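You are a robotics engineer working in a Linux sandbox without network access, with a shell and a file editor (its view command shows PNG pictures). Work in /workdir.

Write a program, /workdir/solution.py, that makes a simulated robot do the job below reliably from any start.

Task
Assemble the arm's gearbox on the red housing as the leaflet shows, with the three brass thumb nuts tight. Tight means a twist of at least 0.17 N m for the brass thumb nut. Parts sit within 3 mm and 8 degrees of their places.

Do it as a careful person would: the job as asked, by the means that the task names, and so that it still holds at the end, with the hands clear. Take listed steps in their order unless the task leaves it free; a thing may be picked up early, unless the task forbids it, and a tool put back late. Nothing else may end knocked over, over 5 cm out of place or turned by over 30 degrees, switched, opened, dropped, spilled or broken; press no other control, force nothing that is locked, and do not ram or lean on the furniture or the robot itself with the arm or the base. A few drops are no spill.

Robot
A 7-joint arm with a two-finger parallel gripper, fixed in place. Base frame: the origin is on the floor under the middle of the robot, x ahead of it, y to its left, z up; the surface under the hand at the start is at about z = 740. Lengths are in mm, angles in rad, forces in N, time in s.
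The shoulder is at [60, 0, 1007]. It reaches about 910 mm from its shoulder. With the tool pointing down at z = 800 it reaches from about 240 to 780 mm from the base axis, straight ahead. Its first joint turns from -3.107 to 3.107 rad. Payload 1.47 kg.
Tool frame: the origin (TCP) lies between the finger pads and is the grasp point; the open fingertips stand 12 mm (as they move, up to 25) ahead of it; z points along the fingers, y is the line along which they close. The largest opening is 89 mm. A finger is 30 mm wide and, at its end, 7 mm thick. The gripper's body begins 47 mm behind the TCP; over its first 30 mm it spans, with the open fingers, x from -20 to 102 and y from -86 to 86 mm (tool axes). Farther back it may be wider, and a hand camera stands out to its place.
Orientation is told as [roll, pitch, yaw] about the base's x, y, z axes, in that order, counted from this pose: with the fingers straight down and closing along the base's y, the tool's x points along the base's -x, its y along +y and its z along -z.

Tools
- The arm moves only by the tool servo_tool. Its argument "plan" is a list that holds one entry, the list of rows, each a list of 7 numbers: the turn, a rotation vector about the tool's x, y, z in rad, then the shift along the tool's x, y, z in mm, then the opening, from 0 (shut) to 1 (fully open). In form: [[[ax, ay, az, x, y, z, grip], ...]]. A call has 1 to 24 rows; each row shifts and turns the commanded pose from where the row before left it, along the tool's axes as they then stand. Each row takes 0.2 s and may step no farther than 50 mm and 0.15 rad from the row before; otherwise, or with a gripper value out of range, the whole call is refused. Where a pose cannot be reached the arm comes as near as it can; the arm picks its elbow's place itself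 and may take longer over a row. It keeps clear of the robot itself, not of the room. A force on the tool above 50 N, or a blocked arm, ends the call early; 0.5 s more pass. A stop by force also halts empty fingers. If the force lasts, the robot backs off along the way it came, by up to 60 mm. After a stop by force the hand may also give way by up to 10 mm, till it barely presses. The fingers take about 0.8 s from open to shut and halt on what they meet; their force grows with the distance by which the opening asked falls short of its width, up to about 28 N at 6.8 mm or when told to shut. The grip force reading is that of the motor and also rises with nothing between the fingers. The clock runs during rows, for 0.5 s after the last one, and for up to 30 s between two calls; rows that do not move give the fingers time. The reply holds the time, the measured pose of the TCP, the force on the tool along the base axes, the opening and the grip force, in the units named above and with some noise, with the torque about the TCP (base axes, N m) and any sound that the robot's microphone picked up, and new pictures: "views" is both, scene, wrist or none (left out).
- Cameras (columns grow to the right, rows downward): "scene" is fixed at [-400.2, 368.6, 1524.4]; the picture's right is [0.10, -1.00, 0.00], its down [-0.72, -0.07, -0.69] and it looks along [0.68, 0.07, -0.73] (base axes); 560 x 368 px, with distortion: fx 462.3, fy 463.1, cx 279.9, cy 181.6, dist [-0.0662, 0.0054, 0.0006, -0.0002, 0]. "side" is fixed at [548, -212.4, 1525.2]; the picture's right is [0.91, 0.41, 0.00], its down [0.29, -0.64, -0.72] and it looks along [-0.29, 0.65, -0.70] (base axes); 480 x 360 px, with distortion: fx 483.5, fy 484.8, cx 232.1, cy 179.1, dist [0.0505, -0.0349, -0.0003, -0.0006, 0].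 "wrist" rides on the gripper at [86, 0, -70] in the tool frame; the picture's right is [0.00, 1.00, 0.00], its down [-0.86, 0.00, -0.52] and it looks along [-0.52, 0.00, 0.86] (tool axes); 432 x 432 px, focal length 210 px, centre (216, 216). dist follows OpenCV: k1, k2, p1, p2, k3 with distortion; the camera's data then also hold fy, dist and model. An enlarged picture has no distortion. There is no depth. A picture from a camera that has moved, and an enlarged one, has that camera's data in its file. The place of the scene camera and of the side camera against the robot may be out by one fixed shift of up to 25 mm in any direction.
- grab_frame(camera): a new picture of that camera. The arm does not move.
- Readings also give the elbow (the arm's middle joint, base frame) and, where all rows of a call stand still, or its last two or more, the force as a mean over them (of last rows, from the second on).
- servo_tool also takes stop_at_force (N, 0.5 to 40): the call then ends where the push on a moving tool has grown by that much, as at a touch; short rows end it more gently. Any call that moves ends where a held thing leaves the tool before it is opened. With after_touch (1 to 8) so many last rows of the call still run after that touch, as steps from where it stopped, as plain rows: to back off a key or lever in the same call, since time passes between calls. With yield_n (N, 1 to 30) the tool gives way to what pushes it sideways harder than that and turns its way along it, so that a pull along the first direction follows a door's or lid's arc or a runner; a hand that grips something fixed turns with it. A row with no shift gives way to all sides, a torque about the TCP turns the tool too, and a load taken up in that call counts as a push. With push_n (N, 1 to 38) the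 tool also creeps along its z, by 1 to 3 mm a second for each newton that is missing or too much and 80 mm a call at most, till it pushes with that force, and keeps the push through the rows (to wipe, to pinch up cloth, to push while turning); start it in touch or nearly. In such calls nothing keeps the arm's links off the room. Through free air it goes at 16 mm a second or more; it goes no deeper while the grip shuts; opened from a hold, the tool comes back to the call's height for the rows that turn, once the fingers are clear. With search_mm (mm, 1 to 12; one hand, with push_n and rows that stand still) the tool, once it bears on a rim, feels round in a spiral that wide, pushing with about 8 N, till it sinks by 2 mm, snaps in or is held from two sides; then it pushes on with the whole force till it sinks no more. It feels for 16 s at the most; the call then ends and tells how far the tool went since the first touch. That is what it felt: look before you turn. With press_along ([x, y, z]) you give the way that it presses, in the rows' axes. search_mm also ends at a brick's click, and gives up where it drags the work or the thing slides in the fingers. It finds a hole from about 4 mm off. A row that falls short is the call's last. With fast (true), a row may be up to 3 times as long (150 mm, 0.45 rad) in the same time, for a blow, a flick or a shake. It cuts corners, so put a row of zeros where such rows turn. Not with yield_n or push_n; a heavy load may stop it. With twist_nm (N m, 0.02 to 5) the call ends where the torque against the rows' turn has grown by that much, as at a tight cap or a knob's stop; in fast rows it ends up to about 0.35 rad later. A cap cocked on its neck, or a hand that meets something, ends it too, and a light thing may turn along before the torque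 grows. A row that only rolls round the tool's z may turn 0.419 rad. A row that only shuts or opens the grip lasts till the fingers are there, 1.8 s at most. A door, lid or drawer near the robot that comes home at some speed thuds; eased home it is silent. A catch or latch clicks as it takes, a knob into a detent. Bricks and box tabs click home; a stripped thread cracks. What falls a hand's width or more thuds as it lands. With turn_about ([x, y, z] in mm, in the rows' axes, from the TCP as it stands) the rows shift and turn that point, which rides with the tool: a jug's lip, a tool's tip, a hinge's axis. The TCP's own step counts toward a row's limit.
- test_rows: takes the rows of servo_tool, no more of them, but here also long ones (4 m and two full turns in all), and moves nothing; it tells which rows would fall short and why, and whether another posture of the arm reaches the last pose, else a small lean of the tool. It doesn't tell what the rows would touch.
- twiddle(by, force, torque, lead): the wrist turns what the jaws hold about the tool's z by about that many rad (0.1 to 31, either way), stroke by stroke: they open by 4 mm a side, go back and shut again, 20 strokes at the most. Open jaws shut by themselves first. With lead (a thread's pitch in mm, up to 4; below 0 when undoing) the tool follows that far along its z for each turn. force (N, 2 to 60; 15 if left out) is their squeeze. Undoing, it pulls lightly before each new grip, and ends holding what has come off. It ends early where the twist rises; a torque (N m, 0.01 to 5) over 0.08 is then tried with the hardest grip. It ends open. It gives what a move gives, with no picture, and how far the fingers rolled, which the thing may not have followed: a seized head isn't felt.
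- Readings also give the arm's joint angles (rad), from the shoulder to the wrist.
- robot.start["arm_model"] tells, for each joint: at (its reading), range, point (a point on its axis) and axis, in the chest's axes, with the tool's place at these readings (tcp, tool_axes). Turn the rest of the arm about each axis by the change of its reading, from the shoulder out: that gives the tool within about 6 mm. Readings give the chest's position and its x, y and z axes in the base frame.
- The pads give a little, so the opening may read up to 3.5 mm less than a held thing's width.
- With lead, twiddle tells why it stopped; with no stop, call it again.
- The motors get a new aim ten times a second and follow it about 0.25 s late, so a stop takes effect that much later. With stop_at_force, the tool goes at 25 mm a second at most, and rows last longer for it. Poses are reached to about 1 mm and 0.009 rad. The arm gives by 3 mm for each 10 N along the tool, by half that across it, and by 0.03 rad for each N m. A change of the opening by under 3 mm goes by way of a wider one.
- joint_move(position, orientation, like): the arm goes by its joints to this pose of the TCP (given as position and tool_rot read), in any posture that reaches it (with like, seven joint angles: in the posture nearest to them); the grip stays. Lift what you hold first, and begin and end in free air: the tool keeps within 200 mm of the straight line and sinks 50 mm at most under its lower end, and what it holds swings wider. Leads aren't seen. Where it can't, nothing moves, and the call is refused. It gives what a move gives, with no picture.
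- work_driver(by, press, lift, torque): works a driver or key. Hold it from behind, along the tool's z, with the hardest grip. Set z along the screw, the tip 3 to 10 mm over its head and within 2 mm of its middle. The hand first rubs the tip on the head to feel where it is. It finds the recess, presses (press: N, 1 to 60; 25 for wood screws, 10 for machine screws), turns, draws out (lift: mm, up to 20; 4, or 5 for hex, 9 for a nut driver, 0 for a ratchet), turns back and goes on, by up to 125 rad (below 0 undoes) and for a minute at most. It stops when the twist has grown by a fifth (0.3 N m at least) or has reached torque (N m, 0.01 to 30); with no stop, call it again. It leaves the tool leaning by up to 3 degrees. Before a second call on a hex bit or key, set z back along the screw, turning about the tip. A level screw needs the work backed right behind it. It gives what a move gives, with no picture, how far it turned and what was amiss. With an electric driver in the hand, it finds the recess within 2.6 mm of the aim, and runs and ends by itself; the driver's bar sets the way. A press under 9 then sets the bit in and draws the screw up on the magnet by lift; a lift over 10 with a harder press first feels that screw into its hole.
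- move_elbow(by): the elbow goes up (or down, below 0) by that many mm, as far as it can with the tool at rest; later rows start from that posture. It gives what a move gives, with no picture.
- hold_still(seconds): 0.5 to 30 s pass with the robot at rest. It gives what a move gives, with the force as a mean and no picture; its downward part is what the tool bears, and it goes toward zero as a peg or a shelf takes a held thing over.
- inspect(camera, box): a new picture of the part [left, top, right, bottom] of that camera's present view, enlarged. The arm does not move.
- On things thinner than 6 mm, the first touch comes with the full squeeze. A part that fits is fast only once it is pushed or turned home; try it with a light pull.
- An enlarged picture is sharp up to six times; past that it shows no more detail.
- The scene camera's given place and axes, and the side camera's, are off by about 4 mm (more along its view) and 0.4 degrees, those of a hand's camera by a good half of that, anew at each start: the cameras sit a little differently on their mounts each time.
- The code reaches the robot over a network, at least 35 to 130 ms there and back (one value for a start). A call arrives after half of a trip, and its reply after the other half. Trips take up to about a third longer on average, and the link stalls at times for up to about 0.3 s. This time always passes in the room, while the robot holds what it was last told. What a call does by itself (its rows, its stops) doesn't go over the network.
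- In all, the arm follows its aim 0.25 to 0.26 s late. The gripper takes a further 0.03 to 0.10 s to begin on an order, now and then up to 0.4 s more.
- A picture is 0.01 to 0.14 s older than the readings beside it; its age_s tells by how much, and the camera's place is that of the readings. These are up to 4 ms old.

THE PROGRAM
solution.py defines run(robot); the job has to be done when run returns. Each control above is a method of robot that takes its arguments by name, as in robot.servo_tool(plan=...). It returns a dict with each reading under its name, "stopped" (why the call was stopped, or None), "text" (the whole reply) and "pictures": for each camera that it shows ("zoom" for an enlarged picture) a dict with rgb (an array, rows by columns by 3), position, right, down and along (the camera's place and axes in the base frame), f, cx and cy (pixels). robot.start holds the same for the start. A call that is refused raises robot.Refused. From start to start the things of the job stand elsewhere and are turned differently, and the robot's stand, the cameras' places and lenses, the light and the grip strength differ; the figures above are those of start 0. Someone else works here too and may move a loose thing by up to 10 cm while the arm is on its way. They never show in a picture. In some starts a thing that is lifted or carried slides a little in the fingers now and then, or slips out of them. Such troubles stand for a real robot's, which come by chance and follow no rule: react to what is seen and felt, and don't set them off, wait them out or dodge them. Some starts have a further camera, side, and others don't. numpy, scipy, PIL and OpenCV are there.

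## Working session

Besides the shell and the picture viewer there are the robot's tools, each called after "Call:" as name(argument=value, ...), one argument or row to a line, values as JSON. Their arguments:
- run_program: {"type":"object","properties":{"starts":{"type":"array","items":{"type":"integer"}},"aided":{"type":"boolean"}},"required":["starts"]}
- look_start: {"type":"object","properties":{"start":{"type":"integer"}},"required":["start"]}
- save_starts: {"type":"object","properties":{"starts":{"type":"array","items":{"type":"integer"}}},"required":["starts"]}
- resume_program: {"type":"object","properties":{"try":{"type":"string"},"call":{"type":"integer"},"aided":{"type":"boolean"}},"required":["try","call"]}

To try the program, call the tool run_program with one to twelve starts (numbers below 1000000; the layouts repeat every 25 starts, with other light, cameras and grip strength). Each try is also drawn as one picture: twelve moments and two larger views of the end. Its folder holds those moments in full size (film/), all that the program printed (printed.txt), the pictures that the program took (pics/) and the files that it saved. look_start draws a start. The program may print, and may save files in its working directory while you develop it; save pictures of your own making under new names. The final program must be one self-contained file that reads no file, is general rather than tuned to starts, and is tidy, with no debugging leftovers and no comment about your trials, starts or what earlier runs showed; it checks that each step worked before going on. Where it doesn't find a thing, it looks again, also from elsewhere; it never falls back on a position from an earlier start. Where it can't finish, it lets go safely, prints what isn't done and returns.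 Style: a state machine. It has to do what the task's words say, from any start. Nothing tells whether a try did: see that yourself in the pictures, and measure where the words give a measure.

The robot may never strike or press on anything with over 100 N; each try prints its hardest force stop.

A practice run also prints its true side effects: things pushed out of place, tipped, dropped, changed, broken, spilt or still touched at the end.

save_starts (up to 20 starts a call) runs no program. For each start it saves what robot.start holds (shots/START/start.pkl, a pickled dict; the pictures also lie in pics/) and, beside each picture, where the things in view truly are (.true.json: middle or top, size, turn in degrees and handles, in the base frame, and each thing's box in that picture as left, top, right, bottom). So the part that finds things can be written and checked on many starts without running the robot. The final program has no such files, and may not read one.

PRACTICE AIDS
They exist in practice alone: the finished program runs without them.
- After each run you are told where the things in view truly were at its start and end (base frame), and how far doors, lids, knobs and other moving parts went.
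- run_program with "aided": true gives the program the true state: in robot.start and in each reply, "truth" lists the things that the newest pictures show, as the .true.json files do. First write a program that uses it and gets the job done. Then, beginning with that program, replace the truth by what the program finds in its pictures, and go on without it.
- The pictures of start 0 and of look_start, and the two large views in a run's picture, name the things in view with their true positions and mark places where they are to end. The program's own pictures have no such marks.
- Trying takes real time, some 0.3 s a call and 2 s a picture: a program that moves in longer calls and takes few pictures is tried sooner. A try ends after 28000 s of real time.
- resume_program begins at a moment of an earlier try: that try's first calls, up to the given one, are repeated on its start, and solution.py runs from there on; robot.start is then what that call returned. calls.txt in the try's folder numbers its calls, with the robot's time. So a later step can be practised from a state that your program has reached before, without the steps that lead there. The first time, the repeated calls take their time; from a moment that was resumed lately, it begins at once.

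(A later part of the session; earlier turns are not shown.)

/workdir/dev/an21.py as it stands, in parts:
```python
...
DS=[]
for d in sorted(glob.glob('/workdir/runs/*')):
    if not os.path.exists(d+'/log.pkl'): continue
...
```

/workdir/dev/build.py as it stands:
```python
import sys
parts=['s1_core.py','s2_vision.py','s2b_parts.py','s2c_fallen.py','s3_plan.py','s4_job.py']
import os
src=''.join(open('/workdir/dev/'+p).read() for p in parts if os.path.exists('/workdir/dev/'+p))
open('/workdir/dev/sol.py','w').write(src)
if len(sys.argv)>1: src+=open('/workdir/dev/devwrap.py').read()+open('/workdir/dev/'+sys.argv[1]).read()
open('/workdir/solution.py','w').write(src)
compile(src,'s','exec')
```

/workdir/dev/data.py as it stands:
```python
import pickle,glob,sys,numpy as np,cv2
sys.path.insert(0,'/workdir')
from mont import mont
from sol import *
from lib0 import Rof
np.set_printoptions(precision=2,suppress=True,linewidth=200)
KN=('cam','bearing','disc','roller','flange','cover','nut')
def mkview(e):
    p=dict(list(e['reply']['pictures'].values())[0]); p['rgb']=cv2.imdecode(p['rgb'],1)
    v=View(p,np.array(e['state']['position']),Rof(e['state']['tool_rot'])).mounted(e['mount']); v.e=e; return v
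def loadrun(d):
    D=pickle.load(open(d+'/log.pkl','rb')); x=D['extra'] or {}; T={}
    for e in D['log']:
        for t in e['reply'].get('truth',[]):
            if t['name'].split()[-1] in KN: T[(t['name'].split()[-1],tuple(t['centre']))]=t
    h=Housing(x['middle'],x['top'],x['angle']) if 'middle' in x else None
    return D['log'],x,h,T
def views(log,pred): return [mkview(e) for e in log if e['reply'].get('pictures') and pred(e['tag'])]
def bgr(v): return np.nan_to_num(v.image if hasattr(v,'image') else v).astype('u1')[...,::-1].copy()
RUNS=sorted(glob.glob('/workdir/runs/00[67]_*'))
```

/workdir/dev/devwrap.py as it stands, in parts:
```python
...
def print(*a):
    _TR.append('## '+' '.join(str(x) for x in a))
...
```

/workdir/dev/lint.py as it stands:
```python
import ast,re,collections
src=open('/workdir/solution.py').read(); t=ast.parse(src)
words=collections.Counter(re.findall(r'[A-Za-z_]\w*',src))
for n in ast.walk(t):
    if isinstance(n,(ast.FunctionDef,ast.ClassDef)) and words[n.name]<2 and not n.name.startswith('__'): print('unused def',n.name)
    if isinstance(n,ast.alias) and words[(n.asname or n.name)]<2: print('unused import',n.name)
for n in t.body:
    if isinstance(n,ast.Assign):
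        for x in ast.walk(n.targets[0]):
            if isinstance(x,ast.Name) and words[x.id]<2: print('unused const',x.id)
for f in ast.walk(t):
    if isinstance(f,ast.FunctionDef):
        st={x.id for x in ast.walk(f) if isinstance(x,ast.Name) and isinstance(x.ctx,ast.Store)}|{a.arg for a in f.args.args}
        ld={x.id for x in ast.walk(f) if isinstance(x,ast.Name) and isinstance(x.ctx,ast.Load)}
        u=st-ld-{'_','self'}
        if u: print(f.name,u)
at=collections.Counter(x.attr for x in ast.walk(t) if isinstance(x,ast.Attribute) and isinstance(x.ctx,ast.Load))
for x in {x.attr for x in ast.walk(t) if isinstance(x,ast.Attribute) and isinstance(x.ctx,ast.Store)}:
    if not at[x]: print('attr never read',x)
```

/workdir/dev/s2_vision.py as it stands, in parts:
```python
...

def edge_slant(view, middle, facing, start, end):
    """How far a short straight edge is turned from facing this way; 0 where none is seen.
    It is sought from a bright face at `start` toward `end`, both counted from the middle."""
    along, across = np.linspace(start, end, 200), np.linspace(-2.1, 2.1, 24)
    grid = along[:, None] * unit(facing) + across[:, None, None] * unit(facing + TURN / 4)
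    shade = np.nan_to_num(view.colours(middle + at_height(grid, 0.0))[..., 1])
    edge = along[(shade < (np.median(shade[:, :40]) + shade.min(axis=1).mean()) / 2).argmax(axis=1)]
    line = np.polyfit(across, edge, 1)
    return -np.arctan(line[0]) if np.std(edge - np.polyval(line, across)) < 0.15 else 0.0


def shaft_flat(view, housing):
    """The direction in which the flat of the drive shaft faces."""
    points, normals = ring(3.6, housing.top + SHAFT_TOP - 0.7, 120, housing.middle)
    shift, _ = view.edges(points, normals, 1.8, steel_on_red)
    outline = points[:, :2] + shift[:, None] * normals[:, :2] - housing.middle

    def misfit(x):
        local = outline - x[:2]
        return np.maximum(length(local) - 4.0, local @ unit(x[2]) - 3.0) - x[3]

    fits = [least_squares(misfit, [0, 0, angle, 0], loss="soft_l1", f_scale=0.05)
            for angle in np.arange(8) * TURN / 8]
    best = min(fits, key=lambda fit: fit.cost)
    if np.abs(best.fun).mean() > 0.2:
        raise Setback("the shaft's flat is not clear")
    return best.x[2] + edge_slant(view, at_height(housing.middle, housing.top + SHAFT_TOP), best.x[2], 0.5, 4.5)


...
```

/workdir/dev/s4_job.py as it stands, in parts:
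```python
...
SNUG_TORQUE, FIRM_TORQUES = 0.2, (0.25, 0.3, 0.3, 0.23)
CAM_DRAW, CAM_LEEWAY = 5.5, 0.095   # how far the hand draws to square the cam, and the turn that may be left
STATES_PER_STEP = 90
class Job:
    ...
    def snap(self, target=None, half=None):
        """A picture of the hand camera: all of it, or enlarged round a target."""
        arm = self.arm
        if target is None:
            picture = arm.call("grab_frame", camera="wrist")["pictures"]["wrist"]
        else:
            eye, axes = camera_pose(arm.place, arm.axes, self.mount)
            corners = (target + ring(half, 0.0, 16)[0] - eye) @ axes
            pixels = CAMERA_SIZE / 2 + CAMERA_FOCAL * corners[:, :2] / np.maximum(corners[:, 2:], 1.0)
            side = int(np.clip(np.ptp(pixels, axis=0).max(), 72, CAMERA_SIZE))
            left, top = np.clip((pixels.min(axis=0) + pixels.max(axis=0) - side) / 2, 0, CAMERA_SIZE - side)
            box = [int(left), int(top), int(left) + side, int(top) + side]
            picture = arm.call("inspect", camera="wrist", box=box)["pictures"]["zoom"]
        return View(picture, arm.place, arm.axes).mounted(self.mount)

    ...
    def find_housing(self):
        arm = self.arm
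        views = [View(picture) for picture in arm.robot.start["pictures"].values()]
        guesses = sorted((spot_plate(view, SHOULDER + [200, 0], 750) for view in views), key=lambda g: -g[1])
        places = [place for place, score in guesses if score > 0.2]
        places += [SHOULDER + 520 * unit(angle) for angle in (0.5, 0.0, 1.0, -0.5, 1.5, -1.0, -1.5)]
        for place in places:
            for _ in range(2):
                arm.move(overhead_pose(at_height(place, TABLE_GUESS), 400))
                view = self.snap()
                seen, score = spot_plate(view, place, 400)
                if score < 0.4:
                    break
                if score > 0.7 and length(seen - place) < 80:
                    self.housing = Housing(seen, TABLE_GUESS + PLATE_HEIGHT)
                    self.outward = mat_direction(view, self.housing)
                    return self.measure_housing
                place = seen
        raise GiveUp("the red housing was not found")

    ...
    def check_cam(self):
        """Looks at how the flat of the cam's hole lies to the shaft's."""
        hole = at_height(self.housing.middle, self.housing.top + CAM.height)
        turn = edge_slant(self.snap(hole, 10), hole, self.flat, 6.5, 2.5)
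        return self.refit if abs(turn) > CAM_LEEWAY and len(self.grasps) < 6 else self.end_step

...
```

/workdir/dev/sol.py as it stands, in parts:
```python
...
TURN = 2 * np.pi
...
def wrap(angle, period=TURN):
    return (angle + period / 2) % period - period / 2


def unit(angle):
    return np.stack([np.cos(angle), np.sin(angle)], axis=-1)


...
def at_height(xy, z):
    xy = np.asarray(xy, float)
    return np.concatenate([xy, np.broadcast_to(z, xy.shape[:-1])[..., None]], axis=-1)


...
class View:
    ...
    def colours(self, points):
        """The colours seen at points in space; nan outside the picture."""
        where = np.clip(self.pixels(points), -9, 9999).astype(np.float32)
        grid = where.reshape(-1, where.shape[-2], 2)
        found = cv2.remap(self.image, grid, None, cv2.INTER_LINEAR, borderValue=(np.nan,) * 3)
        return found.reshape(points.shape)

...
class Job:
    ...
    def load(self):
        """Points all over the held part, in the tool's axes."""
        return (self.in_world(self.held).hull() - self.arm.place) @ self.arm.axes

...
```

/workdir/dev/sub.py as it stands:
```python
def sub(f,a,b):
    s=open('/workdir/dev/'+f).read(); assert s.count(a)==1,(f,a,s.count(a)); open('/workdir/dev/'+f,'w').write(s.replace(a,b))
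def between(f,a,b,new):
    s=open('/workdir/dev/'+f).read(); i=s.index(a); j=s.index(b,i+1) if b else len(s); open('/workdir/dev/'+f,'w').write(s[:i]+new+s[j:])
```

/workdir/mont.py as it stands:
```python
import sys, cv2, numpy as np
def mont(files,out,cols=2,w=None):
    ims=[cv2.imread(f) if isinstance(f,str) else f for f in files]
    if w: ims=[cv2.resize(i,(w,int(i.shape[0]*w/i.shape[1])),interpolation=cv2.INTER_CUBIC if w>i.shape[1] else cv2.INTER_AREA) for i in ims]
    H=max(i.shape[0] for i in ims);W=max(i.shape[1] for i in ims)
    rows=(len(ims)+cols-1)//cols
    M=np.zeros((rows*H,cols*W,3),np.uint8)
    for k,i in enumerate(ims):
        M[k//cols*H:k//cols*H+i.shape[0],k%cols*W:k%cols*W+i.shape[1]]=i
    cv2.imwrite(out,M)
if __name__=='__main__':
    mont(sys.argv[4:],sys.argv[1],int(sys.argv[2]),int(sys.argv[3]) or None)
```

View /workdir/tmp.png

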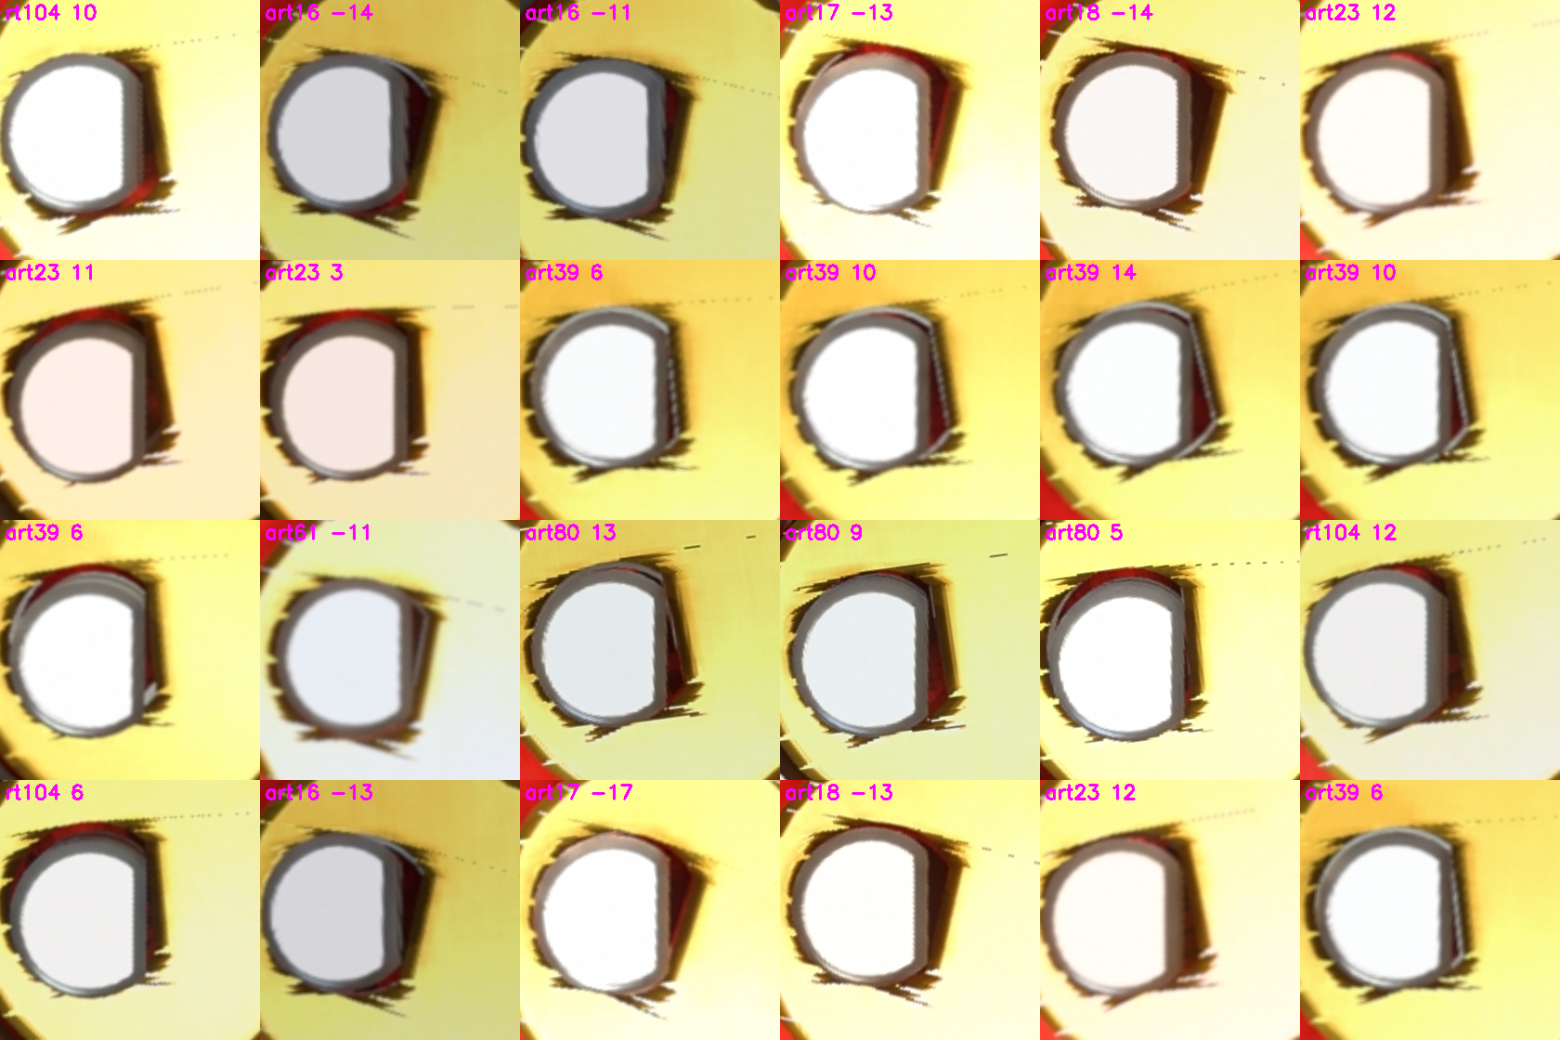

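```bash
cd /workdir/dev; cat > an28.py <<'E'
from data import *
from scipy.stats import theilslopes
DS=pickle.load(open('camds.pkl','rb'))
def es(view, middle, facing, start, end, half, mode, frac):
    along, across = np.linspace(start, end, 200), np.linspace(-half, half, 24)
    grid = along[:, None] * unit(facing) + across[:, None, None] * unit(facing + TURN / 4)
    shade = np.nan_to_num(view.colours(middle + at_height(grid, 0.0))[..., 1])
    edge = along[(shade < frac*np.median(shade[:, :40]) + (1-frac)*shade.min(axis=1).mean()).argmax(axis=1)]
    line = np.polyfit(across, edge, 1) if mode==0 else theilslopes(edge,across)[:2]
    return -np.arctan(line[0]), np.std(edge - np.polyval(line, across))
V=[(name,tag,t,mkview(e),mid,top,ang,flat) for name,tag,t,e,mid,top,ang,flat in DS if t and (tag!='turn disc' or int(name[:3])<26)]
for it in(1,2,3):
 for half in(1.5,1.8,2.1):
  for mode in(0,1):
   for frac in(.4,.5):
    E=[];R=[];Y=[]
    for name,tag,t,v,mid,top,ang,flat in V:
        f=flat
        for _ in range(it): a,r=es(v,at_height(mid,top+12),f,6.5,2.5,half,mode,frac); f+=a
        E.append(np.degrees(wrap(f-np.radians(t['yaw'])))); R.append(r); Y.append(np.degrees(wrap(np.radians(t['yaw'])-flat)))
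    E=np.array(E);Y=np.array(Y); print(it,half,mode,frac,f'n{len(E)} {E.mean():.2f} sd {E.std():.2f} max {abs(E).max():.1f} | pos {E[Y>4].mean():.2f} neg {E[Y<-4].mean():.2f} rmax {max(R):.2f}')
E
OMP_NUM_THREADS=1 python3 an28.py
```

```text
1 1.5 0 0.4 n88 -0.66 sd 0.93 max 4.2 | pos -1.59 neg -0.00 rmax 0.07
1 1.5 0 0.5 n88 -0.72 sd 1.13 max 5.7 | pos -2.08 neg 0.05 rmax 0.07
1 1.5 1 0.4 n88 -0.60 sd 0.90 max 4.2 | pos -1.48 neg 0.03 rmax 0.07
1 1.5 1 0.5 n88 -0.62 sd 1.07 max 5.6 | pos -1.85 neg 0.17 rmax 0.08
1 1.8 0 0.4 n88 -0.83 sd 1.16 max 7.9 | pos -2.17 neg -0.13 rmax 0.15
1 1.8 0 0.5 n88 -0.85 sd 1.10 max 5.1 | pos -2.35 neg -0.16 rmax 0.12
1 1.8 1 0.4 n88 -0.73 sd 0.90 max 4.1 | pos -1.82 neg -0.06 rmax 0.18
1 1.8 1 0.5 n88 -0.73 sd 1.02 max 5.6 | pos -1.97 neg -0.01 rmax 0.13
1 2.1 0 0.4 n88 -0.94 sd 1.26 max 5.1 | pos -2.73 neg 0.20 rmax 0.16
1 2.1 0 0.5 n88 -0.99 sd 1.29 max 5.4 | pos -2.95 neg 0.13 rmax 0.13
1 2.1 1 0.4 n88 -0.76 sd 0.83 max 3.6 | pos -1.73 neg -0.09 rmax 0.19
1 2.1 1 0.5 n88 -0.83 sd 0.94 max 4.6 | pos -2.02 neg -0.07 rmax 0.14
2 1.5 0 0.4 n88 -0.63 sd 0.77 max 2.4 | pos -1.04 neg -0.32 rmax 0.04
2 1.5 0 0.5 n88 -0.69 sd 0.85 max 4.0 | pos -1.46 neg -0.27 rmax 0.04
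2 1.5 1 0.4 n88 -0.59 sd 0.82 max 3.2 | pos -1.20 neg -0.17 rmax 0.04
2 1.5 1 0.5 n88 -0.63 sd 0.92 max 4.5 | pos -1.60 neg -0.09 rmax 0.05
2 1.8 0 0.4 n88 -0.72 sd 0.76 max 3.1 | pos -1.19 neg -0.43 rmax 0.04
2 1.8 0 0.5 n88 -0.74 sd 0.80 max 4.1 | pos -1.48 neg -0.32 rmax 0.04
2 1.8 1 0.4 n88 -0.71 sd 0.78 max 3.7 | pos -1.44 neg -0.35 rmax 0.04
2 1.8 1 0.5 n88 -0.70 sd 0.87 max 4.4 | pos -1.67 neg -0.15 rmax 0.04
2 2.1 0 0.4 n88 -0.84 sd 0.73 max 3.3 | pos -1.42 neg -0.53 rmax 0.04
2 2.1 0 0.5 n88 -0.87 sd 0.80 max 4.4 | pos -1.67 neg -0.44 rmax 0.04
2 2.1 1 0.4 n88 -0.77 sd 0.76 max 3.6 | pos -1.45 neg -0.38 rmax 0.05
2 2.1 1 0.5 n88 -0.79 sd 0.81 max 4.6 | pos -1.63 neg -0.29 rmax 0.05
3 1.5 0 0.4 n88 -0.64 sd 0.77 max 2.3 | pos -1.03 neg -0.39 rmax 0.04
3 1.5 0 0.5 n88 -0.69 sd 0.85 max 3.9 | pos -1.40 neg -0.26 rmax 0.04
3 1.5 1 0.4 n88 -0.60 sd 0.82 max 3.2 | pos -1.20 neg -0.19 rmax 0.04
3 1.5 1 0.5 n88 -0.63 sd 0.92 max 4.5 | pos -1.60 neg -0.09 rmax 0.05
3 1.8 0 0.4 n88 -0.71 sd 0.73 max 3.0 | pos -1.15 neg -0.49 rmax 0.04
3 1.8 0 0.5 n88 -0.74 sd 0.79 max 4.0 | pos -1.45 neg -0.35 rmax 0.04
3 1.8 1 0.4 n88 -0.71 sd 0.78 max 3.7 | pos -1.44 neg -0.35 rmax 0.04
3 1.8 1 0.5 n88 -0.70 sd 0.87 max 4.4 | pos -1.67 neg -0.15 rmax 0.04
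3 2.1 0 0.4 n88 -0.83 sd 0.72 max 3.4 | pos -1.30 neg -0.60 rmax 0.04
3 2.1 0 0.5 n88 -0.85 sd 0.76 max 3.9 | pos -1.55 neg -0.49 rmax 0.04
3 2.1 1 0.4 n88 -0.77 sd 0.76 max 3.6 | pos -1.45 neg -0.38 rmax 0.05
3 2.1 1 0.5 n88 -0.79 sd 0.81 max 4.6 | pos -1.63 neg -0.29 rmax 0.05
```

```bash
cd /workdir/dev; cat > edit28.py <<'E'
from sub import *
between('s2_vision.py','def edge_slant(','def shaft_flat(','''def edge_facing(view, middle, facing, start, end):
    """Improves a guess of the direction in which a short straight edge faces. The edge is sought
    from a bright face at `start` toward `end`, both counted from the middle."""
    along, across = np.linspace(start, end, 200), np.linspace(-1.7, 1.7, 24)
    for _ in range(2):
        grid = along[:, None] * unit(facing) + across[:, None, None] * unit(facing + TURN / 4)
        shade = np.nan_to_num(view.colours(middle + at_height(grid, 0.0))[..., 1])
        edge = along[(shade < 0.35 * np.median(shade[:, :40]) + 0.65 * shade.min(axis=1).mean()).argmax(axis=1)]
        line = np.polyfit(across, edge, 1)
        if np.std(edge - np.polyval(line, across)) < 0.25:
            facing = facing - np.arctan(line[0])
    return facing


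''')
sub('s2_vision.py','return best.x[2] + edge_slant(view,','return edge_facing(view,')
sub('s4_job.py','turn = edge_slant(self.snap(hole, 10), hole, self.flat, 6.5, 2.5)','turn = edge_facing(self.snap(hole, 10), hole, self.flat, 6.5, 2.5) - self.flat')
sub('s4_job.py','5.5, 0.095 ','6.0, 0.085 ')
E
python3 edit28.py; python3 build.py; cat > an29.py <<'E'
from data import *
import os
DS=pickle.load(open('camds.pkl','rb'))
V=[(name,tag,t,mkview(e),mid,top,ang,flat) for name,tag,t,e,mid,top,ang,flat in DS if t and (tag!='turn disc' or int(name[:3])<26)]
E=np.array([(np.degrees(wrap(np.radians(t['yaw'])-flat)),np.degrees(edge_facing(v,at_height(mid,top+12),flat,6.5,2.5)-flat)) for name,tag,t,v,mid,top,ang,flat in V])
D=E[:,1]-E[:,0]; print(len(D),D.mean(),D.std(),abs(D).max()); print(E[np.argsort(E[:,0])][abs(np.sort(E[:,0]))>3.5].T.round(1))
S=[]
for d in sorted(glob.glob('/workdir/runs/*')):
    if not os.path.exists(d+'/log.pkl') or int(d.split('/')[-1][:3])<12: continue
    try: log,x,h,T=loadrun(d)
    except Exception: continue
    es=[e for e in log if e['reply'].get('pictures') and e['tag'].startswith('measure_housing')]
    if es and h: S.append(np.degrees(wrap(shaft_flat(mkview(es[-1]),h)-round(np.degrees(h.angle)/45)*np.pi/4)))
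print(len(S),np.mean(S),np.std(S),np.abs(S).max())
E
OMP_NUM_THREADS=1 python3 an29.py
```

```text
88 -0.7052785460424411 0.7512149118509216 2.6189869366789527
[[-17.1 -14.1 -14.  -13.6 -13.2 -13.  -12.9 -11.1 -11.1 -10.1  -9.   -8.5  -8.1  -8.1  -6.4  -6.3   3.9   3.9   4.9   5.9   6.    6.2   6.2   8.9   9.2   9.8  10.2  10.2  11.   11.   11.9  12.
   12.   12.9  14.2]
 [-19.4 -14.9 -14.3 -14.2 -15.  -12.9 -13.4 -11.  -11.1  -9.9  -9.9  -8.2  -8.   -8.8  -6.9  -6.1   2.1   2.8   4.4   4.5   5.9   5.9   5.3   8.3   7.8   8.7   9.3  10.1  10.   10.6   9.6   9.9
   10.8  10.3  12.7]]
74 -0.013321784853006766 0.2102660622682446 0.6336355893567909
```

```bash
cd /workdir/dev; python3 build.py; python3 lint.py; OMP_NUM_THREADS=1 python3 smoke.py 2>&1 | tail -5; awk 'length>120' ../solution.py | wc -l; grep -n "development\|_Rec\|truth" ../solution.py; diff good023.py ../solution.py; cp ../solution.py cand028.py
```

```text
5.5045219858525565 5.493762706749136
square_cam release -> check_height
check_turn check_cam end_step choose begin_search search -> examine
square_cam release -> check_height
check_turn check_cam refit grip set_down choose -> locate
0
236a237,244
>     def ease_off(self):
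>         """Lifts the hand till what it holds has just come off its seat."""
>         seat = self.place[2]
>         for _ in range(5):
>             if self.place[2] < seat + 0.7:
>                 self.feel(self.pose.shifted(1.5 * UP), 15, step=2)
>         self.aim_place = at_height(self.aim_place[:2], self.place[2])
> 
465a474,487
> def edge_facing(view, middle, facing, start, end):
>     """Improves a guess of the direction in which a short straight edge faces. The edge is sought
>     from a bright face at `start` toward `end`, both counted from the middle."""
>     along, across = np.linspace(start, end, 200), np.linspace(-1.7, 1.7, 24)
>     for _ in range(2):
>         grid = along[:, None] * unit(facing) + across[:, None, None] * unit(facing + TURN / 4)
>         shade = np.nan_to_num(view.colours(middle + at_height(grid, 0.0))[..., 1])
>         edge = along[(shade < 0.35 * np.median(shade[:, :40]) + 0.65 * shade.min(axis=1).mean()).argmax(axis=1)]
>         line = np.polyfit(across, edge, 1)
>         if np.std(edge - np.polyval(line, across)) < 0.25:
>             facing = facing - np.arctan(line[0])
>     return facing
> 
> 
481c503
<     return best.x[2]
---
>     return edge_facing(view, at_height(housing.middle, housing.top + SHAFT_TOP), best.x[2], 0.5, 4.5)
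1240c1262,1263
< STATES_PER_STEP = 80
---
> CAM_DRAW, CAM_LEEWAY = 6.0, 0.085   # how far the hand draws to square the cam, and the turn that may be left
> STATES_PER_STEP = 90
1326,1327c1349
<             place = self.fitted[0].place[:2]
<             turn = housing.angle - wrap(bearing_of(place - housing.middle) - housing.angle) / 6 + TURN / 12
---
>             place, turn = self.fitted[0].place[:2], housing.angle - wrap(self.flat - housing.angle) / 6 + TURN / 12
1669c1691,1702
<         return self.tighten if step.kind is NUT else self.release
---
>         return {DISC: self.square_cam, NUT: self.tighten}.get(step.kind, self.release)
> 
>     def square_cam(self):
>         """The cam has play. Drawn lightly against the shaft by way of the disc, while that slides
>         up and down, its flat comes to lie square on the shaft's."""
>         arm, seat = self.arm, self.arm.place[2]
>         arm.ease_off()
>         centred = self.goal.shifted(self.seat_of(STEPS[0]).place - self.part.place).at(seat + 1.5)
>         drawn = centred.shifted(at_height(-CAM_DRAW * unit(self.flat), 0.0))
>         arm.move(*[drawn, drawn.shifted(4 * UP)] * 4, drawn, centred, step=3)
>         arm.feel(centred.at(seat - 1), 10, step=2)
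>         return self.release
1703c1736
<         seat = self.seat_of(self.step)
---
>         self.part = seat = self.seat_of(self.step)
1705,1714c1738,1759
<         if kind.marks:
<             seen = measure_part(self.look_down(kind, seat.place), seat)
<             turn = wrap(seen.turn - seat.turn, kind.period)
<             if seen.quality > 0.5:
<                 seat = self.part = seen
<             if seen.quality > 0.5 and abs(turn) > {CAM: 0.3, DISC: 0.07}.get(kind, 0.11):
<                 print(f"{kind.name}: it sits turned")
<                 self.loose.append(seen)
<                 return self.grip
<         self.fitted.append(seat)
---
>         if not kind.marks:
>             return self.end_step
>         seen = measure_part(self.look_down(kind, seat.place), seat)
>         if seen.quality > 0.5:
>             self.part = seen
>         if kind is not CAM and abs(wrap(self.part.turn - seat.turn, kind.period)) > (0.07 if kind is DISC else 0.11):
>             return self.refit
>         return self.check_cam if kind in (CAM, DISC) else self.end_step
> 
>     def check_cam(self):
>         """Looks at how the flat of the cam's hole lies to the shaft's."""
>         hole = at_height(self.housing.middle, self.housing.top + CAM.height)
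>         turn = edge_facing(self.snap(hole, 10), hole, self.flat, 6.5, 2.5) - self.flat
>         return self.refit if abs(turn) > CAM_LEEWAY and len(self.grasps) < 6 else self.end_step
> 
>     def refit(self):
>         print(f"{self.part.kind.name}: a turn is off, so it is fitted anew")
>         self.loose.append(self.part)
>         return self.grip
> 
>     def end_step(self):
>         self.fitted.append(self.part)
```

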